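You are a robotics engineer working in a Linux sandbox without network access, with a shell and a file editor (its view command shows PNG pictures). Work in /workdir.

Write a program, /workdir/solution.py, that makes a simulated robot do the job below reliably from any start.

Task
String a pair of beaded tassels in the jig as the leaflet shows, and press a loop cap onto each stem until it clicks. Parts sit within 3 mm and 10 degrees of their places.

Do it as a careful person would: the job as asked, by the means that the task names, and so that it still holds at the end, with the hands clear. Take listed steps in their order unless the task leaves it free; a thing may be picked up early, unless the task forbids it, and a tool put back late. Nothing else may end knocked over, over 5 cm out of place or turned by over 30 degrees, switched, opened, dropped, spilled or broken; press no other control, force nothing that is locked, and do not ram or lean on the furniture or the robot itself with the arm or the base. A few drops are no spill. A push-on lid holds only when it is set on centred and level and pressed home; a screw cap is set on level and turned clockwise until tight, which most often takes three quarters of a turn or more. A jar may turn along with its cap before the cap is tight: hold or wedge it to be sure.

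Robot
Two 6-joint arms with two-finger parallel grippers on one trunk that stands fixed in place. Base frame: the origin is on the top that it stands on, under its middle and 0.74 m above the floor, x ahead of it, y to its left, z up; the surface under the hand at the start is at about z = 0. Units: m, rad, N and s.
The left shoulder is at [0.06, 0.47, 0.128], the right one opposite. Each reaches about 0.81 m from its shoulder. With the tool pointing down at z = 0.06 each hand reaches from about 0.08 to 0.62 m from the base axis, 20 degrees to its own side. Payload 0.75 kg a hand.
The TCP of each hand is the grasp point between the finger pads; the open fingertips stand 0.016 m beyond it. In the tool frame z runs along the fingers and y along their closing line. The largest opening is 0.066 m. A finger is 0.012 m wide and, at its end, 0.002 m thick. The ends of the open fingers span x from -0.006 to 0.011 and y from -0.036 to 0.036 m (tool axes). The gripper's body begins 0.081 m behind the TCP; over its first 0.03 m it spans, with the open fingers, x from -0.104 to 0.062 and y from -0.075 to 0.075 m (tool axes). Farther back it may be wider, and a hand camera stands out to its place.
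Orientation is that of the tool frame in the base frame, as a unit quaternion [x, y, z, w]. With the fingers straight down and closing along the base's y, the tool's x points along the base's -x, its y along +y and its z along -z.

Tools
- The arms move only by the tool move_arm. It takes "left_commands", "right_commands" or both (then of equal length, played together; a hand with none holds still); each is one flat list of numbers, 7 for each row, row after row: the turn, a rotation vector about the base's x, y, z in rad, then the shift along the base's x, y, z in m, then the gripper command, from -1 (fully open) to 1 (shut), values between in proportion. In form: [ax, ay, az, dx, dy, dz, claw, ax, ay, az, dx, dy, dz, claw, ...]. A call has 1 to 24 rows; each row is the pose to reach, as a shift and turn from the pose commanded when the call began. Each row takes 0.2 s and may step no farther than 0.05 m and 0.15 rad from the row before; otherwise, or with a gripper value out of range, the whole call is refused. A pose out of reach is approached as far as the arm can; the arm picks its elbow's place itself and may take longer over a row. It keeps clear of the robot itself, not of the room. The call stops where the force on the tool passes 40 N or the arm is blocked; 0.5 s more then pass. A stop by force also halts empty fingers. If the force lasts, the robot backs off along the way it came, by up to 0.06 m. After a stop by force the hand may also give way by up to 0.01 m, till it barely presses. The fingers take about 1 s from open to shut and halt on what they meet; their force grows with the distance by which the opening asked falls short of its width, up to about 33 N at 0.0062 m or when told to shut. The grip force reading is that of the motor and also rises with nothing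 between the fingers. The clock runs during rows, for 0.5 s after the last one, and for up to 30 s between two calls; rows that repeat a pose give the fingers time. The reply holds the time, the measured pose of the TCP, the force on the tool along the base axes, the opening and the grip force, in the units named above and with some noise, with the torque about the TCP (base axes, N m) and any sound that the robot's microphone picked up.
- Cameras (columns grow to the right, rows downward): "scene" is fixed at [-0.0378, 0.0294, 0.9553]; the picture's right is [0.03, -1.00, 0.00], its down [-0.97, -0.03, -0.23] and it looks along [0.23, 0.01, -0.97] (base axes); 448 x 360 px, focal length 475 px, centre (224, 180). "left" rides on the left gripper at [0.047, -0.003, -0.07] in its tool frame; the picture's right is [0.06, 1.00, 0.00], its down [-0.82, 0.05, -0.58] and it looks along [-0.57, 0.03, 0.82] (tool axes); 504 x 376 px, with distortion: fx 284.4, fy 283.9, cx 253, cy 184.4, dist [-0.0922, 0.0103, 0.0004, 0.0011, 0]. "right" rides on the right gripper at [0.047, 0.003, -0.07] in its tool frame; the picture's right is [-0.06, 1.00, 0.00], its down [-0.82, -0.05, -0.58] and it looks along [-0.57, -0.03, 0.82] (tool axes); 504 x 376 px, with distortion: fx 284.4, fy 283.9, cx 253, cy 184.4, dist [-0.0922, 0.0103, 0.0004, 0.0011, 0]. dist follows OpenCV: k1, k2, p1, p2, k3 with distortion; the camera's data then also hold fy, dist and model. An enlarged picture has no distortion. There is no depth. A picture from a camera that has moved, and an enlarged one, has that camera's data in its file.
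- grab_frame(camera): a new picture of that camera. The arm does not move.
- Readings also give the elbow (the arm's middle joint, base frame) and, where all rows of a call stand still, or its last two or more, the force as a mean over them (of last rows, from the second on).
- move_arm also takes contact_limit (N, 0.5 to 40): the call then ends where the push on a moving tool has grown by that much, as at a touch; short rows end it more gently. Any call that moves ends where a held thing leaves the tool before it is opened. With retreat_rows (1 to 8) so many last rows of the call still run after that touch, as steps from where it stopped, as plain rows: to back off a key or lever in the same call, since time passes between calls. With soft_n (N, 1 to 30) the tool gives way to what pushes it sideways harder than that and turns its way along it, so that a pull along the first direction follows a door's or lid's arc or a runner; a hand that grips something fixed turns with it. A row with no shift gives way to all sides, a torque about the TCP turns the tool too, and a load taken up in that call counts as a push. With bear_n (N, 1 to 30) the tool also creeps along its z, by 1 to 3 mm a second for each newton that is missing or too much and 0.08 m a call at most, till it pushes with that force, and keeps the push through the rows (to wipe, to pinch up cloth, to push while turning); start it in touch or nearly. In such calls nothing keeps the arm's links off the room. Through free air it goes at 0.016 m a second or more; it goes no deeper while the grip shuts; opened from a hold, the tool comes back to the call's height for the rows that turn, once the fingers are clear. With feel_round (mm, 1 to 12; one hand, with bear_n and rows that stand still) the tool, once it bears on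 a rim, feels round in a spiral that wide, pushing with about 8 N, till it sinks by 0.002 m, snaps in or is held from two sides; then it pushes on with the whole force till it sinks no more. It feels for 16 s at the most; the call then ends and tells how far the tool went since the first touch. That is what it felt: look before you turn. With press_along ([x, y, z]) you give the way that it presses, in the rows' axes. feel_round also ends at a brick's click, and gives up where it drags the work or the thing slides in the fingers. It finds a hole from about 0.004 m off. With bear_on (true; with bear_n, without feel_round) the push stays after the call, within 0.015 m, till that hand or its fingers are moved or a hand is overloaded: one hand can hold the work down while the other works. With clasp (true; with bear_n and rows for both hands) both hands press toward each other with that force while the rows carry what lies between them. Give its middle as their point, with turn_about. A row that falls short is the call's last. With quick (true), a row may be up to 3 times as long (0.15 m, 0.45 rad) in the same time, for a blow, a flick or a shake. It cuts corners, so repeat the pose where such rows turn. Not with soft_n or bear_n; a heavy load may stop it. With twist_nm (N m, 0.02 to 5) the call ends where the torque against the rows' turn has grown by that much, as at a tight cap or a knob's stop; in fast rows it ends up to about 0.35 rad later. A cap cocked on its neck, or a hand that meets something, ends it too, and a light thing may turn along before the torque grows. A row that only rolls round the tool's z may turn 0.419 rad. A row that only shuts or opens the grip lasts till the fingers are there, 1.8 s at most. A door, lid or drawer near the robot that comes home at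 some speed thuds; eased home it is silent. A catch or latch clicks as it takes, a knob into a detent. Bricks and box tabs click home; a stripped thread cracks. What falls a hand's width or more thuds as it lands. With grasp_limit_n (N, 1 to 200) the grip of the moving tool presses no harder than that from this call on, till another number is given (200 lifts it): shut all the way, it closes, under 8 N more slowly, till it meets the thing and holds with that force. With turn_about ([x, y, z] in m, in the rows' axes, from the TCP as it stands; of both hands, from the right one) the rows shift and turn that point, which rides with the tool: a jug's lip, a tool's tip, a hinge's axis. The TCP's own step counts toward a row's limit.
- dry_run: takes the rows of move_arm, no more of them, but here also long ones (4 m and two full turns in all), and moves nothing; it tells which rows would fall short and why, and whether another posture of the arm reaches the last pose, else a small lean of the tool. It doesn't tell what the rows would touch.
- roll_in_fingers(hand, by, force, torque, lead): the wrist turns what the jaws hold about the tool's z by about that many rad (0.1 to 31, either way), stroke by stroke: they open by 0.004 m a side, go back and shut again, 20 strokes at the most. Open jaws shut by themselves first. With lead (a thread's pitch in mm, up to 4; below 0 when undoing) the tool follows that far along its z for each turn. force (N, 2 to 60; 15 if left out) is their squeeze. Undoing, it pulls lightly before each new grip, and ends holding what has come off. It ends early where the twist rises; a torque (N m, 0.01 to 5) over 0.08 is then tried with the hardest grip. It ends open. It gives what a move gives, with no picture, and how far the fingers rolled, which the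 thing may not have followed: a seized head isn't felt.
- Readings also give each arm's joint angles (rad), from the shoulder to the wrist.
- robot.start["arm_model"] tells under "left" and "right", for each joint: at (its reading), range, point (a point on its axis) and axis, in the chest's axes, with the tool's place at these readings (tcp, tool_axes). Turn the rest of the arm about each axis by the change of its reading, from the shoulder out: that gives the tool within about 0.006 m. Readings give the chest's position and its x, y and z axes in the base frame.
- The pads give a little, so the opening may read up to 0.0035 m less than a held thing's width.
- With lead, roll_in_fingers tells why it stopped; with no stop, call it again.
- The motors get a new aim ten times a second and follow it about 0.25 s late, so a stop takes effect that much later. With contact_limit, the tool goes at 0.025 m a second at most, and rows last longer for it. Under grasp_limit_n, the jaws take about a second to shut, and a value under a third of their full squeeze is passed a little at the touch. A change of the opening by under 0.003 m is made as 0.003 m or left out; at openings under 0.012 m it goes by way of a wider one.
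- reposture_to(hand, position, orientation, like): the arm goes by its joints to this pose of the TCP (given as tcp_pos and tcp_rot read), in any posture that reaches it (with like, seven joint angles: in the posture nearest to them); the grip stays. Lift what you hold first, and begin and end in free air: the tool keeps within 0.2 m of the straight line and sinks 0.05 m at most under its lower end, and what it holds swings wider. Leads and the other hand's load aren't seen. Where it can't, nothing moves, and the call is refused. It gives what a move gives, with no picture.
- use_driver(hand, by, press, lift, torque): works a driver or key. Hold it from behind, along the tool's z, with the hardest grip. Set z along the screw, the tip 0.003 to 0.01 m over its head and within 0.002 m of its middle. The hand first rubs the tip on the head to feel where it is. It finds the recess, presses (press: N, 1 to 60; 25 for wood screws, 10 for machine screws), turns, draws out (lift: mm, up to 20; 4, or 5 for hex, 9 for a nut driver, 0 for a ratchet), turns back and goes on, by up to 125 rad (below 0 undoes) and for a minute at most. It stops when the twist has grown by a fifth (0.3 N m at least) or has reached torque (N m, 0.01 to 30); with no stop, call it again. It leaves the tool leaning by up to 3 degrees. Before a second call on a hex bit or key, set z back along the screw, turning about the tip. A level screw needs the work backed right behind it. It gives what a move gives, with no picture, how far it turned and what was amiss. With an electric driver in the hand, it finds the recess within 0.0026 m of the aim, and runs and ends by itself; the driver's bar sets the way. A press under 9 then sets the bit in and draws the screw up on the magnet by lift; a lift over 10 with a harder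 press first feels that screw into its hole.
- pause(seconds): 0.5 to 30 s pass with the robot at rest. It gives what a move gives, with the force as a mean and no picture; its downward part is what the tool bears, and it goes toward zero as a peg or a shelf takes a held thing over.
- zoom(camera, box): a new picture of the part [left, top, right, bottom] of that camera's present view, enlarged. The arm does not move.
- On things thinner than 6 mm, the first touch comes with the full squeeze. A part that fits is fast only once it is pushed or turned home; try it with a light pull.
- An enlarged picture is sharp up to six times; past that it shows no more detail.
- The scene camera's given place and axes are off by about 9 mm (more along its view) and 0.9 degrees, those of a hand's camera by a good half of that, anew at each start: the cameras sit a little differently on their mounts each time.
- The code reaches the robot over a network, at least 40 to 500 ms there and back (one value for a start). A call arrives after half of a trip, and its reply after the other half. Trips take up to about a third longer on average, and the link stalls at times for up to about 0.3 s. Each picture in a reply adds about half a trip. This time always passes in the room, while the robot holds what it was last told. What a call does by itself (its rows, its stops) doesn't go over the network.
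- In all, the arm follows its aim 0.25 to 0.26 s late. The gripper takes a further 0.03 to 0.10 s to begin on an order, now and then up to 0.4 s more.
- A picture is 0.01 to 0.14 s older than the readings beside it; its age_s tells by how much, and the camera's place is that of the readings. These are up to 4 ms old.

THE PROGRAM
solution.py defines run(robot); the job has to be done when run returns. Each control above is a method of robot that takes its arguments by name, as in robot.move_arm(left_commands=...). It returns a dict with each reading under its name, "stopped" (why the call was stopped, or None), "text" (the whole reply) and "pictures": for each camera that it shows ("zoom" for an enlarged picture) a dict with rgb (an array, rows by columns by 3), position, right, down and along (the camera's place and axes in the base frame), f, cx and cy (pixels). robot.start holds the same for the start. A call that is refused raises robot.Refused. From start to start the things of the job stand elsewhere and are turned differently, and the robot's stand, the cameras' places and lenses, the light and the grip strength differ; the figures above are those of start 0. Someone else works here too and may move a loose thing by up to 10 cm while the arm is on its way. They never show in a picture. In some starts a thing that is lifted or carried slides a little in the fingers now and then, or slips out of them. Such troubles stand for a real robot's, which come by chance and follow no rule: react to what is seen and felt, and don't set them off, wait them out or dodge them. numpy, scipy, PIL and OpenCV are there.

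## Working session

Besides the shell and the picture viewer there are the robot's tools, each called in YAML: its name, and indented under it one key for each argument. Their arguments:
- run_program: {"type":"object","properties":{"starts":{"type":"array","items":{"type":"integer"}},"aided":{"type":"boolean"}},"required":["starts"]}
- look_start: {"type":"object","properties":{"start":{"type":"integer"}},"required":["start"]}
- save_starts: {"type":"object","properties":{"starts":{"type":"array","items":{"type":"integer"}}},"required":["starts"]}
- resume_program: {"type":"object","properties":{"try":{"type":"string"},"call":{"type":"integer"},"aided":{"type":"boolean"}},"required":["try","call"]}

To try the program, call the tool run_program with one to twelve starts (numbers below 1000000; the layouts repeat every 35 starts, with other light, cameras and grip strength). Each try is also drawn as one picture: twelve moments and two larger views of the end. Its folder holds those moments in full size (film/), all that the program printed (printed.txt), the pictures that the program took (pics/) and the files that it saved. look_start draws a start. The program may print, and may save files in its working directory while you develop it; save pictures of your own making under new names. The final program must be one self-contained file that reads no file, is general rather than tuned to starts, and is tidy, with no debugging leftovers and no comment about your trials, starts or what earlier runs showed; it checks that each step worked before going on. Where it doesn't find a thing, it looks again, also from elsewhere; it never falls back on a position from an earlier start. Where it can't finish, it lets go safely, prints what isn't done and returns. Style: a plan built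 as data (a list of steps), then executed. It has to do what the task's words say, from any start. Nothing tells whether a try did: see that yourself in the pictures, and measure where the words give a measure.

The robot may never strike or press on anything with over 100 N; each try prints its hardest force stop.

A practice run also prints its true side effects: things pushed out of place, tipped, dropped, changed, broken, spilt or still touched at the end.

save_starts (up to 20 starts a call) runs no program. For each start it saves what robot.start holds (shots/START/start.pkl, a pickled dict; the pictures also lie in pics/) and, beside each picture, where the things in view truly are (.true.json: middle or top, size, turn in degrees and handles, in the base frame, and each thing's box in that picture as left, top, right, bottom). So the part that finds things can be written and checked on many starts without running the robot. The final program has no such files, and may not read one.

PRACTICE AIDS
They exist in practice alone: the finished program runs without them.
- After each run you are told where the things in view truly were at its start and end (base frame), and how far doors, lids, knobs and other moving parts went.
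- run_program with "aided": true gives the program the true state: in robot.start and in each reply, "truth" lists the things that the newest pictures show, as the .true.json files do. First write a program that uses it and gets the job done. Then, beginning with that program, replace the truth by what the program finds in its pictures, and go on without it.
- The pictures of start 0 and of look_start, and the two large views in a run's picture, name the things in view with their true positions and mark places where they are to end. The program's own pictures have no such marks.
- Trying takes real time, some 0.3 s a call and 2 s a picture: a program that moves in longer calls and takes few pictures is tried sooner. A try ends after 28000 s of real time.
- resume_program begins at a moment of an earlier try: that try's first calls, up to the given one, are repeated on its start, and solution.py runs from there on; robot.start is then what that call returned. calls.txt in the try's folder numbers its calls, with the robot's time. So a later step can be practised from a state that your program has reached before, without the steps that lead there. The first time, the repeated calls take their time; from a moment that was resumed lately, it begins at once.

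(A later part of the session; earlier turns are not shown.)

```bash
cd /workdir && cat src/e_stock.py src/f_grasp.py
```

```text
# ---------------------------------------------------------------- the room and its parts

# Poses of the left hand (x, y, z, yaw, pitch, roll) that the right hand mirrors.
READY, PARKED = (0.25, 0.22, 0.26, 0, 0, 0), (0.28, 0.48, 0.27, -30, 10, 0)
SURVEY = [(0.23, 0.14, 0.24, 70, 35, 5), (0.22, 0.36, 0.24, 60, 35, -25), (0.14, 0.22, 0.24, 20, 30, 0),
          (0.14, 0.16, 0.23, -20, -15, -10), (0.33, 0.18, 0.24, -40, -5, -5), (0.22, 0.25, 0.23, -50, -35, 0),
          (0.19, 0.36, 0.24, -60, 5, 0), (0.31, 0.35, 0.24, -80, 25, 10), (0.33, 0.22, 0.24, -100, 30, 20),
          (0.25, 0.38, 0.24, -130, 35, 0), (0.23, 0.15, 0.24, -170, 35, 10), (0.24, 0.24, 0.24, -190, 30, 0)]
SURVEY_VARIANTS = [(0, 0, 0, 0, 0, 0), (0, 0.02, 0.015, 12, 0, 0), (0, 0.01, 0.03, -10, 5, 0)]


def mirrored(arm, place):
    x, y, z, yaw, pitch, roll = place
    return Pose(np.array([x, y * arm.side, z]), tool_axes(yaw * arm.side * DEG, pitch * DEG, roll * arm.side * DEG))


def survey(arms, variant):
    """Views of the whole table from both hands, which stay above all that stands on it."""
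    def go(place):
        follow_together({arm: [arm.kinematics.posture(*mirrored(arm, place))] for arm in arms})

    views = []
    go(READY)
    for place in SURVEY:
        go(np.add(place, SURVEY_VARIANTS[variant % len(SURVEY_VARIANTS)]))
        views += [arm.look() for arm in arms]
    go(READY)
    go(PARKED)
    return views


def fit_part(kind, guesses, patches, **options):
    """The best fit from some guesses; for a loop cap, with the turn of its loop."""
    if kind.shape is not CAP:
        return best_fit(kind.shape, guesses, patches, **options)
    looped = []
    for body in (fit(CAP, guess, patches, **options) for guess in guesses):
        around = [patch(view, body.position, LOOPED_CAP.extent + 3 * MM, view.held) for view in patches]
        looped += search(LOOPED_CAP, around, body.axes @ about(2, np.arange(0, 180, 12) * DEG), [0, 0, 0], 1)
    return best_fit(LOOPED_CAP, looped, patches, **options)


def fit_resting(kind, views, ground, count, reach=7 * MM):
    """A kind's best pose near a point of the ground: upright, or with its axis in one of count directions."""
    others, play, options = directions(count, 0 if kind.two_ended else -1), 15 * DEG, {}
    if kind.shape is TASSEL:
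        others, play = about(2, np.arange(0, 360, 6) * DEG) @ about(1, 91 * DEG), 3 * DEG
        options = {"widths": (3, 2, 1.5, 1, 0.7, 0.5, 0.4)}
    patches, fits = [patch(view, ground + UP * kind.foot, kind.span + reach + 3 * MM) for view in views], []
    for orientations, depth, play in ((np.eye(3)[None], 0, 2 * DEG), (others, 3 * MM * (len(views) > 1), play)):
        heights = -(orientations[:, 2] @ kind.shape.points.T).min(1) - kind.foot
        guesses = search(kind.shape, patches, orientations, [reach, reach, depth], 2 + count // 100, np.outer(heights, UP))
        if kind.two_ended and orientations is others:
            guesses += search_rims(kind.shape, best_fit(kind.shape, guesses, patches), patches)
        if kind.shape is CAP and orientations is others:
            guesses += [Pose(guess.position, guess.axes @ about(0, np.pi)) for guess in guesses[:2]]
        fits.append(fit_part(kind, guesses, patches, leeway=([4 * MM, 4 * MM, 1.5 * MM], play), **options))
    return fits[1] if fits[1].evidence > fits[0].evidence + 3 * len(views) else fits[0]


class Part:
    """Something loose: the kinds that it may be, each with its best pose, and the close views of it."""

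    def __init__(self, fits, surety):
        self.surety, self.views, self.known, self.failures = surety, [], False, 0
        # Where it lies from the nearest pin, and which way a silk ball's flat underside is known to face.
        self.off_pin, self.underside = X, 0 * X
        self.weigh(fits)

    def weigh(self, fits):
        self.fits = fits
        self.assume(max(fits, key=lambda kind: fits[kind].evidence))

    def assume(self, kind):
        self.kind, self.pose = kind, Pose(*self.fits[kind][:2])

    def doubt(self, kind):
        """A cost for taking it to be of a kind."""
        if kind not in self.fits:
            return np.inf
        behind = max(found.score for found in self.fits.values()) - self.fits[kind].score
        return 12 * behind - 4 * np.log(self.surety) + 2 * self.failures

    def prising(self):
        """The turn that rolls a bead off a pin which is wedged in its side; zero if none is."""
        wedged = self.kind.two_ended and 5.5 * MM < norm(self.off_pin) < self.kind.width / 2 - 1.2 * MM
        return np.cross(UP, unit(self.off_pin)) * 30 * DEG * wedged

    def columns(self):
        """Upright cylinders (x, y, radius, top) that hold it."""
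        if self.kind.shape is TASSEL:
            along, radii = np.array([[-19, 0, 20, *range(40, 134, 10)], [14, 13, 13] + [5] * 10]) * MM
            x, y, z = (self.pose.position + along[:, None] * self.pose.axes[:, 2]).T
            return list(zip(x, y, radii, z + radii))
        points, (x, y, z) = self.kind.shape.points @ self.pose.axes.T, self.pose.position
        columns = [(x, y, norm(points[:, :2]).max(), z + points[:, 2].max())]
        if self.kind.shape is CAP:
            x, y, z = self.pose.position + self.pose.axes[:, 2] * LOOP_HEIGHT
            columns.append((x, y, 5 * MM, z + 5 * MM))
        return columns


HOVER = 3 * MM


class Stem:
    """A socket of the jig and what is strung in it."""

    def __init__(self, arm, socket):
        self.arm, self.strung = arm, []
        self.place(socket)

    def place(self, socket):
        self.socket, self.tip = socket, socket + UP * (TASSEL_LENGTH - SOCKET_DEPTH)

    def bare(self):
        """The length of stem above the last part."""
        return TASSEL_LENGTH - sum(kind.rise for kind in self.strung)

    def top(self):
        """Where the last part's origin rests."""
        kind = self.strung[-1]
        return self.tip + UP * (kind.foot - (CAP_DEPTH if kind.shape is CAP else self.bare() + kind.rise))

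    def stations(self, kind, gap=6 * MM):
        """Where the next part's origin is just before it goes on, and where it is let go."""
        if kind.shape is TASSEL:
            return [self.socket + UP * (kind.foot + HOVER + 2 * MM), self.socket + UP * (kind.foot - SOCKET_DEPTH + MM)]
        depth = CAP_DEPTH if kind.shape is CAP else min(self.bare() - gap, 45 * MM)
        return [self.tip + UP * (kind.foot + HOVER), self.tip + UP * (kind.foot - depth)]

    def columns(self):
        x, y, z = self.tip
        columns = [(x, y, 3 * MM, z)] if self.strung else []
        for kind, top in zip(self.strung, z - TASSEL_LENGTH + np.cumsum([kind.rise for kind in self.strung])):
            columns.append((x, y, kind.shape.radius, top + (26 * MM if kind.shape is CAP else 0)))
        return columns


class Room:
    """The table and what is on it."""

    def __init__(self, arms, views, features):
        self.arms, self.parts, self.blanks, self.surveys, self.fruitless = arms, [], [], 0, 0
        self.overview = Overview(views, 14 * MM, 1.5 * MM)
        self.jig, self.leaflet = find_jig(views), find_leaflet(features, self.overview)
        self.boards = find_boards(views)
        self.clutter = find_clutter(self.overview, self.boxes())
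        sockets = self.sockets_near([arm.kinematics.shoulder for arm in arms])
        self.stems = [Stem(arm, socket) for arm, socket in zip(arms, sockets)]
        self.find_parts(views)
        self.fixtures = ROBOT_COLUMNS + [(*part.pose.position[:2], 19 * MM, PIN_TOP + MM) for part in self.parts
                                         if part.kind.shape is TASSEL]

    def update(self, views):
        """Takes in a new survey."""
        self.fruitless += 1
        with contextlib.suppress(Trouble):
            self.jig = find_jig(views)
        self.boards = max(find_boards(views), self.boards, key=len)
        for stem, socket in zip(self.stems, self.sockets_near([stem.socket for stem in self.stems])):
            if norm(socket - stem.socket) > 4 * MM:
                stem.place(socket)
        self.find_parts(views)

    def pins(self):
        """The tops of the boards' pins."""
        pattern = grid([-1, 0, 1], [-1, 0, 1], [0]) * PIN_PITCH
        feet = np.reshape([board.position + pattern @ board.axes.T for board in self.boards], (-1, 3))
        return feet * [1, 1, 0] + UP * PIN_TOP

    def sockets(self):
        return self.jig.position * [1, 1, 0] + UP * JIG_SIZE[2] + np.outer([1, -1], self.lengthwise()) * SOCKET_OFFSET

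    def sockets_near(self, points):
        """The sockets in the order that brings them nearest to two points."""
        return min([self.sockets(), self.sockets()[::-1]], key=lambda pair: sum(norm(pair - points) ** 4))

    def has_clicked(self, stem):
        return any(norm(place - stem.tip) < 45 * MM for arm in self.arms for place in arm.clicks)

    def lengthwise(self):
        return unit(self.jig.axes[:, 0] * [1, 1, 0])

    def boxes(self):
        return [self.leaflet, solid(self.jig, JIG_SIZE), *(solid(board, BOARD_SIZE) for board in self.boards)]

    def obstacles(self, arm, without=()):
        """All but some parts or stems, with the other arm parked."""
        things = [thing for thing in self.parts + self.stems if thing not in without]
        columns = self.fixtures + [(PARKED[0], -arm.side * PARKED[1], 0.11, 0.6)]
        columns += [(x, y, 2.5 * MM, z) for x, y, z in self.pins()]
        return Obstacles(self, arm, columns + [column for thing in things for column in thing.columns()])

    def ground(self, point):
        """The point of the table, a board or the jig under another; at an edge, one between their heights."""
        around = point * [1, 1, 0] + 6 * MM * heading(np.arange(6))
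        tops = [(box_distance(box, around) < 0) * (box.position[2] + box.half[2]) for box in self.boxes()[1:]]
        return np.r_[point[:2], np.max(tops, 0).mean()]

    def sightings(self, views):
        """Rows of a colour, a point where something small of that colour shows, and how clearly."""
        for z, on_jig in ((11 * MM, False), (JIG_SIZE[2] + 8 * MM, True)):
            overview = Overview(views, z, 1.2 * MM)
            cells = overview.ground
            area = (box_distance(self.boxes()[1], cells * [1, 1, 0]) < 0) == on_jig
            area &= (cells[..., 0] > 0) & (np.abs(cells[..., 1]) < 0.52)
            area &= (self.overview.at(self.clutter, cells) > 9 * MM) & (box_distance(self.leaflet, cells) > -4 * MM)
            for x, y, radius in [column[:3] for column in ROBOT_COLUMNS] + [(*s[:2], 22 * MM) for s in self.sockets()]:
                area &= norm(cells[..., :2] - [x, y]) > radius
            maps = {colour: cv2.GaussianBlur(np.float32(mask), (0, 0), 4) * 1.8
                    for colour, mask in colour_masks(overview.tint).items()}
            maps["plain"] = overview.glints() / 2
            for colour, image in maps.items():
                for cell in map(tuple, overview.peaks(image, 0.5, 14 * MM)):
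                    if area[cell]:
                        yield colour, cells[cell], min(image[cell], 1)

    def find_parts(self, views):
        parts, self.parts, self.stale = [], [], False
        self.surveys += 1
        for colour, point, clearness in self.sightings(views):
            near = best_views(views, point + 12 * MM * heading(np.arange(6)), 4)
            if near:
                fits = {kind: fit_resting(kind, near, self.ground(point), 40)
                        for kind in KINDS.values() if kind.colour == colour}
                score = max(found.score for found in fits.values())
                parts.append(Part(fits, clearness * np.clip(score / 0.4, 0.1, 1)))
                parts[-1].failures = 3 * sum(norm((point - blank)[:2]) < 8 * MM for blank in self.blanks)
        for part in sorted(parts, key=lambda part: -part.surety):
            if part.surety > 0.3 and all(norm((part.pose.position - other.pose.position)[:2]) > 11 * MM
                                         for other in self.parts):
                part.off_pin = min((part.pose.position - self.pins()) * [1, 1, 0], key=norm, default=X)
                self.parts.append(part)
        DEV('stock', self)  # dev

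    def likeliest(self, kind, arm):
        """The part that is best taken for a kind by an arm, or None."""
        def cost(part):
            place = part.pose.position
            astray = min(box_distance(box, place) for box in self.boxes()[1:])
            return part.doubt(kind) + (astray / 0.08) ** 2 - 2 * np.tanh(place[1] * arm.side / 0.1) - part.known

        return min((part for part in self.parts if cost(part) < 16), key=cost, default=None)


# ---------------------------------------------------------------- choosing grasps

YAWS = np.arange(-180, 180, 15) * DEG
# The tool's pitch against a part's axis.
PITCHES = np.arange(-180, 180, 5) * DEG
# The tool's pitches at which its body stays off the table.
LEANS = np.array([-54, 40]) * DEG
# Where a part may lie between the pads (tool x, y, z), with a cost for being near their ends.
PAD_SPOTS = np.array([(4, 0, 8), (4, 0, 10.5), (4, 0, 12.5), (2, 0, 13), (6, 0, 12.5), (4, 0, 14.2)]) * MM
PAD_COSTS = np.array([0, 0.3, 1, 2, 2, 5])
# Ever less careful ways to go round a part: the gap beside it, the least clearance and a cost.
ALLOWANCES = [(5.5 * MM, 0.5 * MM, 0), (3 * MM, 0.5 * MM, 2), (2.5 * MM, -MM, 8), (2 * MM, -3.5 * MM, 22)]
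APPROACH, TASSEL_APPROACH = 32 * MM, 72 * MM
Grasp = namedtuple("Grasp", "tool way jaws held cost")


def within(outer, inner):
    """A pose that is given in another's axes, in the axes of the base."""
    return Pose(outer.position + (outer.axes @ inner.position[..., None])[..., 0], outer.axes @ inner.axes)


def inverse(pose):
    axes = np.swapaxes(pose.axes, -1, -2)
    return Pose(-(axes @ pose.position[..., None])[..., 0], axes)


def shifted(pose, shift):
    return Pose(pose.position + shift, pose.axes)


def rolled(pose, pivot, twist):
    return Pose(pivot + (pose.position - pivot) @ turn(twist).T, turn(twist) @ pose.axes)


def pick_row(poses, index):
    return Pose(poses.position[index], poses.axes[index])


def cheapest(poses, costs, lack):
    if not np.isfinite(costs).any():
        raise Trouble(f"there is {lack}")
    return pick_row(poses, costs.argmin())


def holds(kind, pitch, spot=PAD_SPOTS[2]):
    """A part's pose in the tool's axes when gripped at a pitch and at a spot of the pads."""
    axes = np.swapaxes(tool_axes(0 * pitch, pitch), -1, -2)
    return Pose(spot - axes[..., 2] * kind.hold, axes)


def load_spheres(kind, held):
    if kind.shape is TASSEL:
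        along, radii = np.array([[-19, 0, 23, 54], [16, 14, 14, 8]]) * MM
    else:
        along, radii = np.zeros(1), np.array([kind.shape.extent])
    return np.c_[held.position + along[:, None] * held.axes[:, 2], radii]


def is_hidden(kind, held):
    """A tassel that hangs far off the tool's axis is behind the fingers or out of the picture."""
    return (angle_between(held.axes[..., 2], -UP) > 18 * DEG) & (kind.shape is TASSEL)


def overhang(kind, held):
    """How far the fingertips reach below a held part's lower face."""
    tips = FINGER[:2] - held.position[..., None, :]
    return -(tips @ held.axes[..., 2:])[..., 0].min(-1) - kind.foot


def pose_costs(obstacles, stations, opening, least):
    """For tool poses that go through some stations: a cost that grows with strain and narrow gaps."""
    postures = [obstacles.kinematics.posture(*station) for station in stations]
    costs = np.max([obstacles.strain(q) for q in postures], 0)
    costs[(np.abs(np.diff(postures, axis=0)) > 1).any((0, 2))] = np.inf
    gaps = np.full(len(costs), np.inf)
    for q in postures:
        alive = np.isfinite(costs) & (gaps > least)
        gaps[alive] = np.minimum(gaps[alive], obstacles.clearance(q[alive], hand_spheres(opening)))
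    return np.where(gaps > least, costs + (2.5 * MM / (np.abs(gaps - least) + 1.2 * MM)) ** 2, np.inf)


def deliveries(obstacles, kind, held, places, yaws=YAWS):
    """For each hold and each yaw: the cost of leading the part upright through some places."""
    hold, yaw = grid(np.arange(len(held.position)), np.arange(len(yaws))).T
    stations = [within(Pose(place, about(2, yaws[yaw])), inverse(pick_row(held, hold))) for place in places]
    return pose_costs(obstacles, stations, kind.width + 6 * MM, 0).reshape(-1, len(yaws))


def upright_frames(part):
    """Axes of a part with each end that may be the upper one along z, and y level."""
    ups = part.pose.axes[:, 2] * np.array([[1], [-1]])[:1 + part.kind.two_ended]
    ups = ups[ups @ part.underside < 0.5]
    return about(2, np.arctan2(ups[:, 1], ups[:, 0])) @ about(1, np.arccos(np.clip(ups[:, 2], -1, 1)))


def best_grasp(obstacles, part, pitch_costs, near=None):
    """The cheapest grasp of a part, given what each pitch costs later on; None if there is none."""
    kind, frames = part.kind, upright_frames(part)
    end, yaw, pitch, spot = grid(*map(np.arange, map(len, (frames, YAWS, PITCHES, PAD_SPOTS)))).T
    held = holds(kind, PITCHES[pitch], PAD_SPOTS[spot])
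    tool = within(Pose(part.pose.position, frames[end] @ about(2, YAWS[yaw])), inverse(held))
    costs = pitch_costs[pitch] + PAD_COSTS[spot] + (angle_between(tool.axes[:, :, 2], -UP) / 0.6) ** 2
    costs += (tool.axes[:, 2, 1] / 0.2) ** 2 + (tool.axes[:, :, 1] @ part.prising() / (4 * DEG)) ** 2
    if near is not None:
        costs += np.minimum(np.sum(np.square(tool.axes - near), (1, 2)) / 0.2, 2.5)
    usable = np.isfinite(costs) & (tool.axes[:, 2, 2] < -0.6) & (np.abs(tool.axes[:, 2, 1]) < 0.55)
    if kind.shape is CAP:
        usable &= overhang(kind, held) < 0.5 * MM
    rows = np.flatnonzero(usable)
    tool, held, costs = pick_row(tool, rows), pick_row(held, rows), costs[rows]
    way = unit(UP - tool.axes[:, :, 1] * tool.axes[:, 2:, 1]) * (TASSEL_APPROACH if kind.shape is TASSEL else APPROACH)
    stations, options = [shifted(tool, way * share) for share in (0, 0.35, 1)], []
    if part.prising().any():
        stations.append(shifted(rolled(tool, part.pose.position, part.prising()), UP * 7 * MM))
    for gap, least, penalty in ALLOWANCES:
        jaws = max(kind.width, 10 * MM) + 2 * gap
        total = costs + penalty + pose_costs(obstacles, stations, jaws, least)
        if np.isfinite(total).any():
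            i = total.argmin()
            options.append(Grasp(pick_row(tool, i), way[i], jaws, pick_row(held, i), total[i]))
            if total[i] < costs.min() + 3 + 3 * penalty:
                break
    return min(options, key=lambda grasp: grasp.cost, default=None)


def pitch_costs(obstacles, kind, places):
    """What each pitch costs when the part is led through some places."""
    costs = deliveries(obstacles, kind, holds(kind, PITCHES), [places[0] + UP * 12 * MM, places[1]]).min(1)
    best, leeway = (3 * DEG, 10 * DEG) if kind.shape is TASSEL else (8 * DEG, 40 * DEG)
    costs[np.abs(PITCHES) > 112 * DEG] = np.inf
    return costs + ((PITCHES - best) / leeway) ** 2 + 20 * is_hidden(kind, holds(kind, PITCHES))


def viewpoint(arm, obstacles, point, shunned=None):
    """A clear pose from which the camera looks down on a point, not too near a shunned place."""
    yaw, pitch, back = grid(YAWS, np.arange(-30, 61, 15) * DEG, [45 * MM, 75 * MM, 120 * MM]).T
    axes = tool_axes(yaw, pitch)
    tools = Pose(point - axes[:, :, 2] * back[:, None] - axes[:, :, 0] * 10 * MM, axes)
    cameras = within(tools, Pose(*arm.kinematics.camera_in_tool())).position
    costs = pose_costs(obstacles, [tools], arm.jaws, 5 * MM) + back / 0.05
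    costs += ((angle_between(cameras - point, UP) - 24 * DEG) / (12 * DEG)) ** 2
    costs += 0.3 * np.sum(np.square(arm.kinematics.posture(*tools) - arm.q), 1)
    if shunned is not None:
        costs += 20 * (angle_between(cameras - point, shunned - point) < 25 * DEG)
    return cheapest(tools, costs, "no place to look from")


def lookout(arm, obstacles, hover, target, size, shunned):
    """A pose near the hover from which the camera sees a target past the load, not along some shunned sights."""
    kind, held = arm.load
    offsets = grid(np.arange(-70, 71, 10), np.arange(-70, 71, 10), [-25, -10, 5, 20]) * MM
    postures = arm.kinematics.posture(hover.position + offsets, np.broadcast_to(hover.axes, (len(offsets), 3, 3)))
    view = arm.sight(arm.kinematics.posture(*hover))
    sights, load = target - offsets - view.position, within(hover, held).position - view.position
    spots = (target - offsets)[:, None] + size * np.array([0 * X, X, -X, Y, -Y])
    costs = ~view.shows(spots).reshape(-1, 5) @ [200.0, 25, 25, 25, 25]
    beside = (angle_between(sights, load) - (kind.shape.radius + 3 * MM) / norm(load)) * norm(sights)
    costs += 80 * np.clip(1 - beside / size, 0, 1.5) ** 2
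    costs += obstacles.strain(postures) + (norm(offsets) / 0.04) ** 2 + 8 * (offsets[:, 2] < 0)
    costs += np.minimum(((angle_between(sights, -UP) - 24 * DEG) / (10 * DEG)) ** 2, 10)
    costs += (np.maximum(angle_between(sights, view.axes[:, 2]) - 28 * DEG, 0) / (4 * DEG)) ** 2
    gaps = obstacles.clearance(postures, arm.spheres())
    costs += 500 * (gaps < np.where(offsets[:, 2] < 0, 10 * MM, 3 * MM)) + 200 * np.clip(1 - gaps / (13 * MM), 0, 1) ** 2
    for sight in shunned:
        costs += 30 * np.exp(-angle_between(sights, sight) / (15 * DEG))
    return shifted(hover, offsets[costs.argmin()])


def resting_place(arm, obstacles, near):
    """A pose that sets the load on a free spot of the table near a point, as upright as the hand allows."""
    kind, held = arm.load
    spots = grid(np.arange(0.1, 0.43, 0.02), np.arange(-0.36, 0.37, 0.02), [0.07])
    crowding = (0.07 - obstacles.distance(spots)) / (3 * MM) + norm(spots - near) / 0.05
    rows = np.argsort(crowding)[:12]
    spot, yaw, pitch = grid(rows, YAWS, np.linspace(*LEANS, 19)).T
    spot, axes = spot.astype(int), tool_axes(yaw, pitch)
    points = np.vstack([held.position + kind.shape.points @ held.axes.T, FINGER[:2]]) - held.position
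    places = spots[spot] * [1, 1, 0] + np.outer(2.5 * MM - (axes[:, 2] @ points.T).min(1), UP)
    tools = Pose(places - axes @ held.position, axes)
    tilt = angle_between(axes @ held.axes[:, 2], UP)
    costs = crowding[spot] + pose_costs(obstacles, [tools, shifted(tools, UP * APPROACH)], kind.width + 10 * MM, 0)
    costs += (np.minimum(tilt, np.pi - tilt if kind.two_ended and kind.shape is not BALL else np.pi) / (15 * DEG)) ** 2
    return cheapest(tools, costs + 0.1 * np.sum(np.square(arm.kinematics.posture(*tools) - arm.q), 1), "no free spot")
```

```bash
cd /workdir && cat src/g_look.py src/h_skills.py
```

```text
# ---------------------------------------------------------------- going about and looking closely

# The least share of a shape's edges that shows a thing: beyond doubt, where it is sought, where it was just put.
CLEAR, SEEN, GLIMPSED = 0.52, 0.36, 0.22


def go(room, arm, goal, pace=1.0):
    """Takes an arm to a pose by a clear way; after a halt, by another."""
    def attempt():
        arm.follow(room.obstacles(arm).route(arm.q, arm.kinematics.posture(*goal), arm.spheres()), pace)

    try:
        attempt()
    except Halt:
        attempt()


def is_parked(arm):
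    return norm(arm.pose().position - mirrored(arm, PARKED).position) < 0.04


def park(room, arm):
    if not is_parked(arm):
        go(room, arm, mirrored(arm, PARKED))


def travel(room, arm, goal, pace=1.0):
    """Takes an arm to a pose, once the other arm is out of the way."""
    for other in room.arms:
        if other is not arm:
            park(room, other)
    go(room, arm, goal, pace)


def take_stock(room):
    for arm in room.arms:
        park(room, arm)
        arm.jaws = WIDEST
    room.update(survey(room.arms, room.surveys))


def whole(kind):
    return LOOPED_CAP if kind.shape is CAP else kind.shape


def examine(room, arm, part):
    """Looks at a part from where the arm is; tells whether it is there."""
    place = part.pose.position
    view = arm.look() if part.kind.shape is TASSEL else arm.zoom(place, 24 * MM)
    part.views = part.views[-2:] + [view]
    if not part.known:
        part.weigh({kind: fit_resting(kind, part.views, room.ground(place), 300) for kind in part.fits})
    shape, patches = whole(part.kind), [patch(view, part.pose.position, part.kind.span + 7 * MM)]
    guesses = search(shape, patches, [part.pose.axes], [4 * MM, 4 * MM, 0], 1)
    found = best_fit(shape, guesses, patches, leeway=([3 * MM, 3 * MM, 0.7 * MM], 2 * DEG))
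    DEV('examine', shape, found, view, Pose(place, part.pose.axes), part, colour_at(view, arm.grey, found.position, shape.radius))  # dev
    if found.score < SEEN or colour_at(view, arm.grey, found.position, shape.radius) != part.kind.colour:
        return False
    stands = angle_between(found.axes[:, 2], UP) < 7 * DEG
    if stands:
        found = found._replace(axes=swing(found.axes[:, 2], UP) @ found.axes)
    apart = max(angle_between(other.position - place, view.position - place) for other in part.views)
    if part.known or stands or apart > 20 * DEG:
        part.known, part.surety = True, 1.0
        part.weigh({part.kind: found})
        if shape is BALL and shows_flat(view, found):
            part.underside = found.axes[:, 2]
            DEV('flat', part.underside)  # dev
    return True


def leading_end(kind, pose):
    return pose.position - pose.axes[:, 2] * kind.foot


def examine_load(arm):
    """Measures how the part lies in the fingers."""
    kind, held = arm.load
    if is_hidden(kind, held):
        return
    radius = 36 * MM if kind.shape is TASSEL else kind.span + 6 * MM
    view = arm.zoom(within(arm.pose(), held).position, radius).in_tool()
    patches = [patch(view, held.position, radius + 4 * MM, held=kind.shape is not TASSEL)]
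    options = {"leeway": ([2 * MM, 0.5 * MM, MM], 4 * DEG), "pivot": kind.hold}
    if kind.shape is TASSEL:
        options["leeway"] = [1.5 * MM, 0.3 * MM, MM], [0.7 * DEG, 3 * DEG, DEG]
        guesses = [Pose(held.position + X * shift + (held.axes - axes)[:, 2] * kind.hold, axes)
                   for shift in (-2 * MM, 2 * MM) for axes in about(1, np.arange(-14, 15, 2) * DEG) @ held.axes]
    else:
        guesses = search(kind.shape, patches, held.axes @ directions(120, 0.3), [5 * MM, MM, 3 * MM], 3)
    if kind.two_ended:
        guesses += search_rims(kind.shape, best_fit(kind.shape, guesses, patches, **options), patches)
    found, other = fit(whole(kind), held, patches, **options), fit_part(kind, guesses, patches, **options)
    if other.evidence > found.evidence + 2 + min(angle_between(other.axes[:, 2], held.axes[:, 2]) / (5 * DEG), 3):
        found = other
    DEV('held', whole(kind), found, view, held)  # dev
    shows = found.score > (SEEN + GLIMPSED) / 2
    if kind.shape is TASSEL:
        shows = colour_at(view, arm.grey, found.position + found.axes[:, 2] * 25 * MM, 16 * MM) == kind.colour
    if not shows:
        raise Trouble(f"the {kind.name} does not lie in the fingers as it should")
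    arm.load = kind, Pose(*found[:2])


def find_upright(arm, shape, place, reach, colour=None, least=SEEN):
    """Looks for an upright shape near a place whose height is about known; gives the fit or None."""
    view = arm.zoom(place, min(shape.extent, shape.radius + 6 * MM) + reach + 4 * MM)
    patches = [patch(view, place, shape.extent + reach + 5 * MM)]
    level_view = angle_between(view.position - place, UP) > 50 * DEG
    turns, cells = (np.arange(0, 180, 15) * DEG, 1) if shape is LOOPED_CAP else ([0], 3)
    middles = (np.arange(cells) * 2 + 1 - cells) * reach / cells
    guesses = [search(shape, patches, [about(2, turned)], [reach / cells, reach / cells, 3 * MM * level_view], 1, [x, y, 0])[0]
               for turned, x, y in grid(turns, middles, middles)]
    found = best_fit(shape, guesses, patches, widths=(0.6, 0.4, 0.3, 0.25, 0.25),
                     leeway=([3 * MM, 3 * MM, (0.3 + level_view) * MM], np.multiply([1.5, 1.5, 10], DEG)))
    DEV('target', shape, found, view, Pose(place, np.eye(3)), None, colour_at(view, arm.grey, found.position, shape.radius))  # dev
    if found.score > least and colour in (None, colour_at(view, arm.grey, found.position, shape.radius)):
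        return found
    return None


def locate(room, arm, hover, shape, place):
    """Carries the load round a target till two sights of it cross; gives that point."""
    sights, lines = [stem.socket + UP * 30 * MM - place for stem in room.stems if stem.strung], []
    for least in (CLEAR, CLEAR, CLEAR, SEEN, SEEN, SEEN):
        travel(room, arm, lookout(arm, room.obstacles(arm), hover, place, shape.radius + 7 * MM, sights))
        found, camera = find_upright(arm, shape, place, 7 * MM, least=least), arm.sight(arm.q).position
        sights.append(place - camera)
        if found:
            ray = unit(found.position - camera)
            lines.append(np.c_[np.eye(3), found.position] - np.outer(ray, np.r_[ray, ray @ found.position]))
            for other in lines[:-1]:
                rows = np.vstack([other, lines[-1], 0.2 * np.r_[UP, place[2]]])
                point, misfit = np.linalg.lstsq(rows[:, :3], rows[:, 3], rcond=None)[:2]
                DEV('crossing', point * 1e3, np.sqrt(misfit) * 1e3)  # dev
                if misfit[0] < MM ** 2:
                    return point
    room.stale = True
    raise Trouble("the stem or its socket is not to be seen")


def find_topmost(room, arm, stem, least=SEEN):
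    """Looks, from several sides if need be, for a stem's last part in its place; gives the fit or None."""
    kind, shunned = stem.strung[-1], None
    shape, place, colour = whole(kind), stem.top(), kind.colour
    if kind.shape is TASSEL:
        shape, place, colour, least = rod(12 * MM), stem.tip, None, SEEN
    for attempt in range(3):
        if attempt or not arm.sight(arm.q).shows(place + shape.radius * heading(np.arange(6))).all():
            travel(room, arm, viewpoint(arm, room.obstacles(arm), place, shunned))
        found = find_upright(arm, shape, place, 5 * MM, colour, least)
        if found:
            return found
        shunned = arm.sight(arm.q).position
    return None


# ---------------------------------------------------------------- picking up and putting down

GRIP_FORCE, PRISING_FORCE = 28, 26
BETWEEN_ARMS = 0.2 * X
Pick = namedtuple("Pick", "arm grasp direct cost")


def choose_pick(room, stem, part, detours):
    """The best way to take a part: by either arm, perhaps brushing other beads, perhaps only to set it down anew."""
    beads = [other for other in room.parts if other.kind.shape is not TASSEL]
    looker = next((arm for arm in room.arms if part.views and part.views[-1].kinematics is arm.kinematics), stem.arm)
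    ways = [(4 * (arm is not looker) + 20 * brushing + 14 * (1 + detours) * (not direct), arm, brushing, direct)
            for arm in room.arms for brushing in (False, True) for direct in (True, False)]
    best = Pick(looker, None, False, np.inf)
    for penalty, arm, brushing, direct in sorted(ways, key=lambda way: way[0])[:None if part.known else 2]:
        if best.cost < penalty + 5:
            break
        costs = ((PITCHES - np.clip(PITCHES, *LEANS)) / (20 * DEG)) ** 2
        if direct:
            costs = pitch_costs(room.obstacles(arm, [stem, part]), part.kind, stem.stations(part.kind))
        near = arm.pose().axes if part.views and arm is looker else None
        grasp = best_grasp(room.obstacles(arm, [part] + beads * brushing), part, costs, near)
        if grasp and grasp.cost + penalty < best.cost:
            best = Pick(arm, grasp, direct, grasp.cost + penalty)
    DEV('pick', part, best)  # dev
    return best


def is_above(arm, grasp):
    here = arm.pose()
    off = arm.miss(shifted(grasp.tool, grasp.way), PAD_SPOTS[1])
    return norm(off[:2]) < 10 * MM and abs(off[2]) < 15 * MM and norm(turn_of(here.axes @ grasp.tool.axes.T)) < 20 * DEG


def descend(arm, tool, way):
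    """Brings the open fingers to a pose along a way, and exactly so at its end."""
    arm.settle(shifted(tool, way - 13 * MM * unit(way)), PAD_SPOTS[1], [2 * MM, 2 * MM, 5 * MM], tries=2)
    sag = arm.sag
    arm.settle(tool, PAD_SPOTS[1], [1.5 * MM, 1.5 * MM, MM], 0.15, 3)
    if arm.support > TOUCH:
        arm.sag = sag
        arm.lift(MM, 0.15)


def prise(arm, twist):
    """Rolls the held bead off a pin, bearing on it so that the board stays down."""
    here, foot, depth = arm.pose(), leading_end(arm.load[0], within(arm.pose(), arm.load[1])), 6 * MM
    for share in np.r_[0, np.linspace(0, 1, 8)]:
        arm.glide(shifted(rolled(here, foot, share * twist), -UP * depth), 0.3)
        depth = min(depth + 0.25 * MM * (PRISING_FORCE - arm.support), 18 * MM)


def grip(room, arm, part, grasp):
    """Takes a part from above it and lifts it; tells whether the jaws found it."""
    kind, arm.jaws = part.kind, grasp.jaws
    descend(arm, grasp.tool, grasp.way)
    DEV('grasp', arm, grasp)  # dev
    arm.set_jaws(0, grasp_limit_n=GRIP_FORCE)
    DEV('shut', arm)  # dev
    if max(kind.width - 4 * MM, 0.6 * MM) < arm.opening < kind.width + 1.5 * MM:
        room.parts.remove(part)
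        arm.load = kind, within(inverse(arm.pose()), Pose(part.pose.position, part.pose.axes))
        if arm.load[1].axes[:, 2] @ grasp.held.axes[:, 2] < 0:
            arm.load = kind, Pose(arm.load[1].position, arm.load[1].axes @ about(0, np.pi))
        if part.prising().any():
            prise(arm, part.prising())
    else:
        arm.set_jaws(grasp.jaws)
        part.views, part.known, part.failures = [], False, part.failures + 1
    arm.lift(norm(grasp.way), 0.4)
    return arm.load is not None


def put_down(room, arm, near):
    """Sets the load on a free spot of the table."""
    goal = resting_place(arm, room.obstacles(arm), near)
    travel(room, arm, shifted(goal, UP * APPROACH))
    descend(arm, goal, UP * APPROACH)
    kind, held = arm.load
    part, arm.load = Part({kind: Fit(*within(arm.pose(), held), 1, 1, None)}, 1.0), None
    part.underside = -part.pose.axes[:, 2] * (kind.shape is BALL)
    room.parts.append(part)
    arm.set_jaws(max(kind.width + 10 * MM, 16 * MM))
    arm.lift(APPROACH)
    DEV('put down', kind.name, part.pose.position * 1e3, angle_between(part.pose.axes[:, 2], UP) / DEG)  # dev


def empty_hands(room):
    for arm in room.arms:
        if arm.is_holding():
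            put_down(room, arm, arm.pose().position)
        arm.load = None


def fetch(room, stem, kind):
    """Gets a part of a kind into a hand that can string it, and returns that arm."""
    empty_hands(room)
    detours = 0
    for _ in range(24):
        part = room.likeliest(kind, stem.arm)
        if room.stale or part is None:
            if room.fruitless >= len(SURVEY_VARIANTS):
                break
            take_stock(room)
            continue
        part.assume(kind)
        part.underside = part.underside * (detours < 2 and part.failures < 3)
        arm, grasp, direct, _ = choose_pick(room, stem, part, detours)
        if part.known and grasp is None:
            part.views, part.known, part.failures = [], False, part.failures + 3
        elif part.known and is_above(arm, grasp):
            if grip(room, arm, part, grasp):
                if direct:
                    room.fruitless = 0
                    return arm
                examine_load(arm)
                put_down(room, arm, BETWEEN_ARMS)
                detours += 1
        else:
            if grasp and (part.known or not part.views):
                arm.jaws, goal = grasp.jaws, shifted(grasp.tool, grasp.way)
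            else:
                arm = arm if part.views else min(room.arms, key=lambda arm: -arm.side * part.pose.position[1])
                shunned = part.views[-1].position if part.views else None
                goal = viewpoint(arm, room.obstacles(arm), part.pose.position, shunned)
            travel(room, arm, goal)
            if not examine(room, arm, part):
                room.parts.remove(part)
                room.blanks.append(part.pose.position)
                room.stale = part.surety > 0.7 and part.failures < 3
    raise Trouble(f"no {kind.name} could be found and taken")


# ---------------------------------------------------------------- stringing

# How far each try at threading aims aside, in the tool's axes.
NUDGES = np.array([0 * X, 0 * X, -X, X, -Y, Y]) * 0.8 * MM


def upright(arm, place):
    """The tool's pose, nearest to the present one, that has the held part upright at a place."""
    held, tool = arm.load[1], arm.pose().axes
    tool = swing(tool @ held.axes[:, 2], UP) @ tool
    return Pose(place - tool @ held.position, tool)


def load_stations(arm, stem):
    return stem.stations(arm.load[0], max(6 * MM, overhang(*arm.load) + 3 * MM))


def bring(room, arm, stem):
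    """Carries the load near its target, and measures both."""
    examine_load(arm)
    kind, held = arm.load
    places = load_stations(arm, stem)
    tools = within(Pose(places[0], about(2, YAWS)), inverse(held))
    costs = deliveries(room.obstacles(arm, [stem]), kind, pick_row(held, None), places)[0]
    costs += 0.15 * np.sum(np.square(arm.kinematics.posture(*tools) - arm.q), 1)
    hover = cheapest(tools, costs, f"no way to string the {kind.name} as it is held")
    if kind.shape is TASSEL:
        stem.place(np.r_[locate(room, arm, hover, SOCKET, stem.socket)[:2], JIG_SIZE[2]])
    else:
        stem.tip = locate(room, arm, hover, rod(min(stem.bare() - 2 * MM, 12 * MM)), stem.tip)


def is_astray(arm, place, lag):
    """Tells whether the load is seen tilted, or its leading end beside or above the place where it should be."""
    examine_load(arm)
    kind, pose = arm.load[0], within(arm.pose(), arm.load[1])
    off = leading_end(kind, pose) - place
    aside = norm(off[:2]) > (6 if kind.shape is TASSEL else 4) * MM
    return aside or off[2] > lag or angle_between(pose.axes[:, 2], UP) > 14 * DEG


def thread(room, arm, stem, nudge):
    """Lowers the load over the stem, or into the socket; if it meets a rim instead, lifts it again and says no."""
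    travel(room, arm, upright(arm, load_stations(arm, stem)[0] + UP * 7 * MM), 0.5)
    examine_load(arm)
    above, below = load_stations(arm, stem)
    hover, end = upright(arm, above + arm.pose().axes @ nudge * [1, 1, 0]), leading_end(*arm.load)
    arm.settle(hover, end, [0.7 * MM, 0.7 * MM, 1.8 * MM], 0.15, 6)
    DEV('hover', arm, hover, end)  # dev
    first = HOVER + 9 * MM
    depths = np.unique(np.clip([0, 24 * MM, np.inf], first, max(above[2] - below[2], first)))
    for depth in depths:
        goal, lag = shifted(hover, -UP * depth), (5.3 if depth == first else 8) * MM
        halt = arm.glide(goal, 0.1)
        DEV('down', arm, goal, end)  # dev
        arm.check_load()
        blocked = halt or arm.miss(goal, end)[2] > lag
        if blocked or depth in depths[[0, -1]] and is_astray(arm, goal.position + goal.axes @ end, lag):
            arm.follow(arm.line(shifted(hover, UP * 14 * MM)), 0.3)
            return False
    return True


def withdraw(arm, stem, opening):
    """Opens the fingers and lifts them clear of a stem."""
    arm.load = None
    arm.set_jaws(opening)
    arm.lift(max(stem.tip[2] + 30 * MM - arm.pose().position[2], 30 * MM), 0.6)


def string(room, stem, kind):
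    """Puts a tassel into its socket or a part onto its stem, and sees it in its place."""
    arm = fetch(room, stem, kind)
    for nudge in NUDGES:
        bring(room, arm, stem)
        if thread(room, arm, stem, nudge):
            withdraw(arm, stem, max(kind.width + 10 * MM, 16 * MM))
            if not confirm(room, arm, stem, kind, GLIMPSED):
                raise Trouble(f"the {kind.name} does not show in its place")
            return
    raise Trouble(f"the {kind.name} does not go on")


def confirm(room, arm, stem, kind, least):
    """Counts a part as strung unless it is not to be seen in its place."""
    stem.strung.append(kind)
    found = None
    try:
        found = find_topmost(room, arm, stem, least)
        DEV('done', arm, stem)  # dev
    finally:
        placed = found is not None or kind.shape is CAP and room.has_clicked(stem)
        if not placed:
            stem.strung.pop()
            room.stale = True
    return placed
```

```bash
cd /workdir && cat src/i_cap.py src/j_job.py; cat full.py devlog.py rec.py
```

```text
# ---------------------------------------------------------------- the loop caps

# Where the middle of a cap's top lies when the fingertips, shut on its loop, bear on it.
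TIP_SPOT = np.array([4, 0, 15.7]) * MM
LOOP_JAWS, LOOP_TOLERANCE = 18 * MM, 4 * DEG
PRESS_FORCES = (8, 14, 19, 23, 26)


def loop_error(room, cap):
    """By how much a cap has to turn for its loop to run along the jig."""
    loop, wanted = cap.axes[:, 0], room.lengthwise()
    return (np.arctan2(np.cross(loop, wanted)[2], loop @ wanted) + np.pi / 2) % np.pi - np.pi / 2


def on_loop(cap, yaw, pitch):
    """The tool's pose with the fingertips on a cap's top."""
    axes = tool_axes(yaw, pitch)
    return Pose(cap.position + UP * KINDS["loop cap"].foot - axes @ TIP_SPOT, axes)


def choose_stroke(room, stem, cap, active):
    """An arm, a yaw to take the loop at, a yaw to turn it to, and a pitch; the turn is as complete as can be."""
    error, options = loop_error(room, cap), []
    first = np.arctan2(cap.axes[1, 0], cap.axes[0, 0])
    start, extra, share, pitch = grid([first, first + np.pi], [0, -np.pi * np.sign(error)], [1, 0.5], np.arange(-30, 31, 10) * DEG).T
    end = start + (error + extra) * share
    for arm in room.arms:
        stations = [shifted(on_loop(cap, start, pitch), UP * APPROACH)]
        stations += [on_loop(cap, yaw, pitch) for yaw in np.linspace(start, end, 6)]
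        costs = pose_costs(room.obstacles(arm, [stem]), stations, LOOP_JAWS, 2 * MM)
        costs += (pitch / (12 * DEG)) ** 2 + np.abs(end - start) + 30 * (share < 1) + 3 * (arm is not active)
        options.append((costs.min(), arm, *np.c_[start, end, pitch][costs.argmin()]))
    cost, *stroke = min(options, key=lambda option: option[0])
    if not np.isfinite(cost):
        raise Trouble("there is no way to the loop")
    return stroke


def press(room, arm, stem, goal):
    """Bears down on a cap ever harder till it clicks, and eases off."""
    for force in PRESS_FORCES:
        if room.has_clicked(stem) or arm.push(goal, TIP_SPOT, -UP * force):
            break
        DEV('down', arm, goal, TIP_SPOT)  # dev
    arm.glide(goal, 0.3)


def fasten(room, stem, kind):
    """Takes a cap by its loop, turns the loop along the jig and presses the cap home."""
    for _ in range(4):
        if stem.strung[-1] is not kind:
            string(room, stem, kind)
        arm = next((arm for arm in room.arms if not is_parked(arm)), stem.arm)
        cap = find_topmost(room, arm, stem)
        if cap is None:
            if not room.has_clicked(stem):
                stem.strung.pop()
                room.stale = True
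            raise Trouble("the loop cap does not show on its stem")
        if room.has_clicked(stem) and abs(loop_error(room, cap)) < LOOP_TOLERANCE:
            return
        arm, start, end, pitch = choose_stroke(room, stem, cap, arm)
        arm.jaws = LOOP_JAWS
        travel(room, arm, shifted(on_loop(cap, start, pitch), UP * APPROACH))
        cap = find_upright(arm, LOOPED_CAP, cap.position, 4 * MM) or cap
        descend(arm, shifted(on_loop(cap, start, pitch), UP * 2.5 * MM), UP * APPROACH)
        arm.set_jaws(0, grasp_limit_n=GRIP_FORCE)
        DEV('shut', arm)  # dev
        if arm.opening < 4 * MM:
            yaws = np.linspace(start, end, 2 + int(abs(end - start) / 0.15))
            arm.follow(list(arm.kinematics.posture(*on_loop(cap, yaws, pitch + 0 * yaws))), 0.5)
            DEV('hover', arm, on_loop(cap, end, pitch), TIP_SPOT)  # dev
            if not room.has_clicked(stem):
                press(room, arm, stem, on_loop(cap, end, pitch))
        withdraw(arm, stem, LOOP_JAWS)
    raise Trouble("the loop does not run along the jig" if room.has_clicked(stem) else "the loop cap did not click")


# ---------------------------------------------------------------- the job

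Step = namedtuple("Step", "action kind stem words")
STRINGING = ["tassel", "bell cap", "silk ball", "stone spacer", "drum bead", "stone spacer", "pearl"]
# Each step of the leaflet is done on both stems before the next; the arm that ends one begins the next.
PLAN = [Step(string, KINDS[name], stem, f"set the {name} in place")
        for n, name in enumerate(STRINGING) for stem in ((1, 0) if n % 2 else (0, 1))]
PLAN += [Step(action, KINDS["loop cap"], stem, words) for stem in (1, 0)
         for action, words in ((string, "set the loop cap on"), (fasten, "turn the loop and press the cap home"))]


def get_bearings(arms):
    """Surveys the table, calibrates the arms on what they saw, and maps the room."""
    models, views = [arm.kinematics for arm in arms], []
    for variant in range(len(SURVEY_VARIANTS)):
        try:
            views += survey(arms, variant)
            features, agreeing = calibrate(models, views)
            DEV('cal', agreeing)  # dev
            if min(agreeing) < 100:
                raise Trouble("too little shows in several pictures at once")
            motion = level(models, views)
            return Room(arms, views, features @ turn(motion[:3]).T + motion[3:])
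        except MISHAPS as trouble:
            print(f"Looking again: {trouble}.")
    raise Trouble("the table could not be made out")


def recover(room, stem, kind):
    """Frees the hands after a mishap; tells whether the part has got to its place all the same."""
    placed = False
    for arm in room.arms:
        if is_parked(arm):
            continue
        arm.set_jaws(arm.jaws)
        at_stem = norm((arm.pose().position - stem.tip)[:2]) < 25 * MM
        rise = stem.tip[2] + (30 * MM if at_stem else 0) - arm.pose().position[2]
        if arm.is_holding():
            arm.lift(max(rise, APPROACH), 0.3)
            put_down(room, arm, arm.pose().position)
            continue
        lost, arm.load = arm.load is not None, None
        arm.set_jaws(max(arm.opening, 18 * MM, (kind.width + 10 * MM) * at_stem))
        arm.lift(max(rise, APPROACH))
        placed = lost and at_stem and confirm(room, arm, stem, kind, SEEN)
        room.stale |= lost and not placed
    return placed


def carry_out(room, step):
    """Does a step, with some more tries after mishaps; tells whether it is done."""
    stem = room.stems[step.stem]
    for _ in range(7):
        try:
            step.action(room, stem, step.kind)
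            return True
        except MISHAPS as trouble:
            print(f"Trouble on the {stem.arm.hand} stem: {trouble}.")
            DEV('TROUBLE', trouble)  # dev
        for _ in range(3):
            with contextlib.suppress(*MISHAPS):
                if recover(room, stem, step.kind):
                    return True
                break
    return False


def execute(room, plan):
    """Does the steps in their order, leaving a stem alone once one of its steps has failed; gives those not done."""
    undone = []
    for step in plan:
        DEV('STEP', room, step)  # dev
        if any(failed.stem == step.stem for failed in undone) or not carry_out(room, step):
            undone.append(step)
    with contextlib.suppress(*MISHAPS):
        empty_hands(room)
    for arm in room.arms:
        with contextlib.suppress(*MISHAPS):
            park(room, arm)
    return undone


def run(robot):
    try:
        room = get_bearings([Arm(robot, hand) for hand in HANDS])
    except Trouble as trouble:
        print(f"Nothing is done: {trouble}.")
        return
    undone = execute(room, PLAN)
    for step in undone:
        print(f"Not done on the {HANDS[step.stem]} stem: {step.words}.")
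    if not undone:
        print("Both tassels are strung and both caps have clicked.")
from load import load
S=load(); import devlog,time
def main(robot):
    devlog.ST.update(robot=robot,n=0,t0=time.time(),troubles=0); devlog.ST.pop('f',None)
    try: S.run(robot)
    except devlog.Guard: print('GUARD')
"""development only: prints and pictures"""
import sys,numpy as np,cv2,time,pickle
import sol; from sol import *
from viz import draw
np.set_printoptions(precision=1,suppress=True,linewidth=200)
ST={'n':0,'robot':None,'off':np.zeros(3),'t0':time.time()}
def out(*a):
    r=ST['robot']
    if 'f' not in ST: ST['f']=open('dev.txt','w')
    print(f'[{r.n} {r.clock:.0f}s {time.time()-ST["t0"]:.0f}r]',*a,file=ST['f'],flush=True)
def save(tag,im):
    ST['n']+=1; cv2.putText(im,f"{ST['n']} {tag}",(3,14),0,.45,(0,255,255),1,cv2.LINE_AA); cv2.imwrite(f"d{ST['n']:03d}_{tag.split()[0]}.jpg",im)
def near_truth(p,r=.03):
    T=ST['robot'].last.get('truth',[]); return [(t['name'].split()[-2][:5],*[int(round(v)) for v in (np.array(t['centre'])+ST['off']-p)*1e3],t['tilt']) for t in T if norm((np.array(t['centre'])+ST['off']-p)[:2])<r and 'jig' not in t['name']]
def name_of(sh): return next((k.name for k in KINDS.values() if k.shape is sh),'loop cap' if sh is LOOPED_CAP else 'socket' if sh is SOCKET else 'rod')
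def DEV(tag,*a):
    r=ST['robot']
    if tag in('examine','held','target'):
        sh,f,view,g=a[:4]; nm=name_of(sh)
        c=f.position+(f.axes[:,2]*.04 if sh is TASSEL and tag=='examine' else 0); rad=(.1 if tag=='examine' else .04) if sh is TASSEL else sh.extent+5*MM
        save(f'{tag} {nm} {f.score:.2f}',draw(sh,f,patch(view,c,rad),220))
        tilt=f'pitch {np.arctan2(f.axes[0,2],-f.axes[2,2])/DEG:.0f} roll {np.arcsin(f.axes[1,2])/DEG:.0f}' if tag=='held' else f'tilt {angle_between(f.axes[:,2],UP)/DEG:.0f}'
        out(tag,nm,f'#{ST["n"]} {f.score:.2f} at',f.position*1e3,'moved',(f.position-g.position)*1e3,f'turned {angle_between(f.axes[:,2],g.axes[:,2])/DEG:.0f}' if tag=='held' else '',tilt,*([near_truth(f.position,.012),{k.name[:5]:round(x.evidence) for k,x in a[4].fits.items()},len(a[4].views)] if tag=='examine' else []),f'loop {np.arctan2(f.axes[1,0],f.axes[0,0])/DEG%180:.0f}' if sh is LOOPED_CAP and tag=='target' else '',*a[5:])
        with open('views.pkl','ab') as fh:
            v=copy.copy(view); v.rgb=cv2.imencode('.png',view.rgb)[1]; pickle.dump((ST['n'],tag,nm,tuple(f),v,tuple(g),r.last.get('truth',[]),ST['off']),fh)
    elif tag=='stock':
        room=a[0]; j=[t for t in r.start.get('truth',[]) if 'jig' in t['name']]
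        if j: ST['off']=(room.jig.position-j[0]['centre'])*[1,1,0]
        out(tag,'jig',room.jig.position*1e3,f'yaw {np.arctan2(room.jig.axes[1,0],room.jig.axes[0,0])/DEG%180:.0f} off',ST['off']*1e3,' '.join(f'{p.kind.name[:5]}({p.pose.position[0]*1e3:.0f},{p.pose.position[1]*1e3:.0f}){p.surety:.1f}' for p in room.parts))
    elif tag=='pick':
        p,b=a; out(tag,p.kind.name,p.pose.position*1e3,f'known {p.known}',b.arm.hand,f'direct {b.direct} cost {b.cost:.1f}')
    elif tag=='grasp':
        arm,g=a; out(tag,'miss',arm.miss(g.tool,PAD_SPOTS[1])*1e3,f'cost {g.cost:.1f} jaws {g.jaws*1e3:.0f} tilt {angle_between(g.tool.axes[:,2],-UP)/DEG:.0f} pitch {np.arctan2(g.held.axes[0,2],-g.held.axes[2,2])/DEG:.0f} spot',g.held.position*1e3)
    elif tag=='shut':
        arm,=a; out(tag,f'opening {arm.opening*1e3:.1f} force',r.last[arm.hand+'_finger_force'],r.last['stopped'] or '')
    elif tag in('hover','down'):
        arm,g,e=a; out(tag,'miss',arm.miss(g,e)*1e3,'F',r.last[arm.hand+'_contact_force'],f'op {arm.opening*1e3:.1f}',r.last['stopped'] or '',r.last.get('heard',''))
    elif tag=='done':
        arm,stem=a; out(tag,near_truth(stem.socket*[1,1,0])[-3:])
    elif tag=='STEP':
        room,step=a; i=next(i for i,x in enumerate(PLAN) if x is step); out(tag,i,step.words,step.stem); dump(room,f'state{i}.pkl')
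    elif tag=='TROUBLE' and not isinstance(a[0],Trouble):
        import traceback; out(tag,*traceback.format_exception(a[0]))
    else: out(tag,*a)
    ST['troubles']=ST.get('troubles',0)+(tag=='TROUBLE')
    if ST['troubles']>ST.get('allowed',6) or time.time()-ST['t0']>ST.get('limit',9000): out('GUARD'); raise Guard()
class Guard(Exception): pass
def named(): return {'robot':ST['robot'],**KINDS}
def dump(room,f):
    N={id(v):k for k,v in named().items()}
    class P(pickle.Pickler):
        def persistent_id(s,o): return N.get(id(o))
    room.overview.layers=None; P(open(f,'wb')).dump((room,ST['off'],ST['robot'].n))
def restore(f):
    class U(pickle.Unpickler):
        def persistent_load(s,k): return named()[k]
    room,ST['off'],n=U(open(f,'rb')).load(); ST['robot'].n=n; ST['robot'].last=ST['robot'].start; return room
sol.DEV=DEV
"""development only: records calls for replay"""
import pickle,cv2,numpy as np,time
def pack(r):
    r=dict(r)
    if 'pictures' in r: r['pictures']={k:{**v,'rgb':cv2.imencode('.png',v['rgb'],[cv2.IMWRITE_PNG_COMPRESSION,1])[1]} for k,v in r['pictures'].items()}
    return r
def unpack(r):
    r=dict(r)
    if 'pictures' in r: r['pictures']={k:{**v,'rgb':cv2.imdecode(v['rgb'],1)} for k,v in r['pictures'].items()}
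    return r
class Rec:
    def __init__(s,robot):
        s._r=robot; s.start=robot.start; s.Refused=robot.Refused; s.f=open('log.pkl','wb'); s.n=0; s.clock=0; s.truth={}; s.put(('start',{},pack(robot.start)))
    def put(s,x): pickle.dump(x,s.f); s.f.flush()
    def __getattr__(s,name):
        def call(**kw):
            try: r=getattr(s._r,name)(**kw)
            except s.Refused as e:
                s.put((name,kw,{'refused':str(e)})); raise
            s.n+=1; s.clock=r.get('clock',s.clock); s.last=r; s.put((name,kw,pack(r))); return r
        return call
def read(run):
    out=[]; f=open(run+'/log.pkl','rb')
    while True:
        try: out.append(pickle.load(f))
        except Exception: return out
class End(BaseException): pass
class Replay:
    class Refused(Exception): pass
    def __init__(s,run): s.L=read(run); s.start=unpack(s.L[0][2]); s.i=0; s.n=0; s.clock=0
    def __getattr__(s,name):
        def call(**kw):
            s.i+=1
            if s.i>=len(s.L) or s.L[s.i][0]!=name: raise End(f'replay ends at {s.i}: {name}')
            r=s.L[s.i][2]
            if 'refused' in r: raise s.Refused(r['refused'])
            s.n+=1; s.clock=r.get('clock',s.clock); s.last=r; return unpack(r)
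        return call
```

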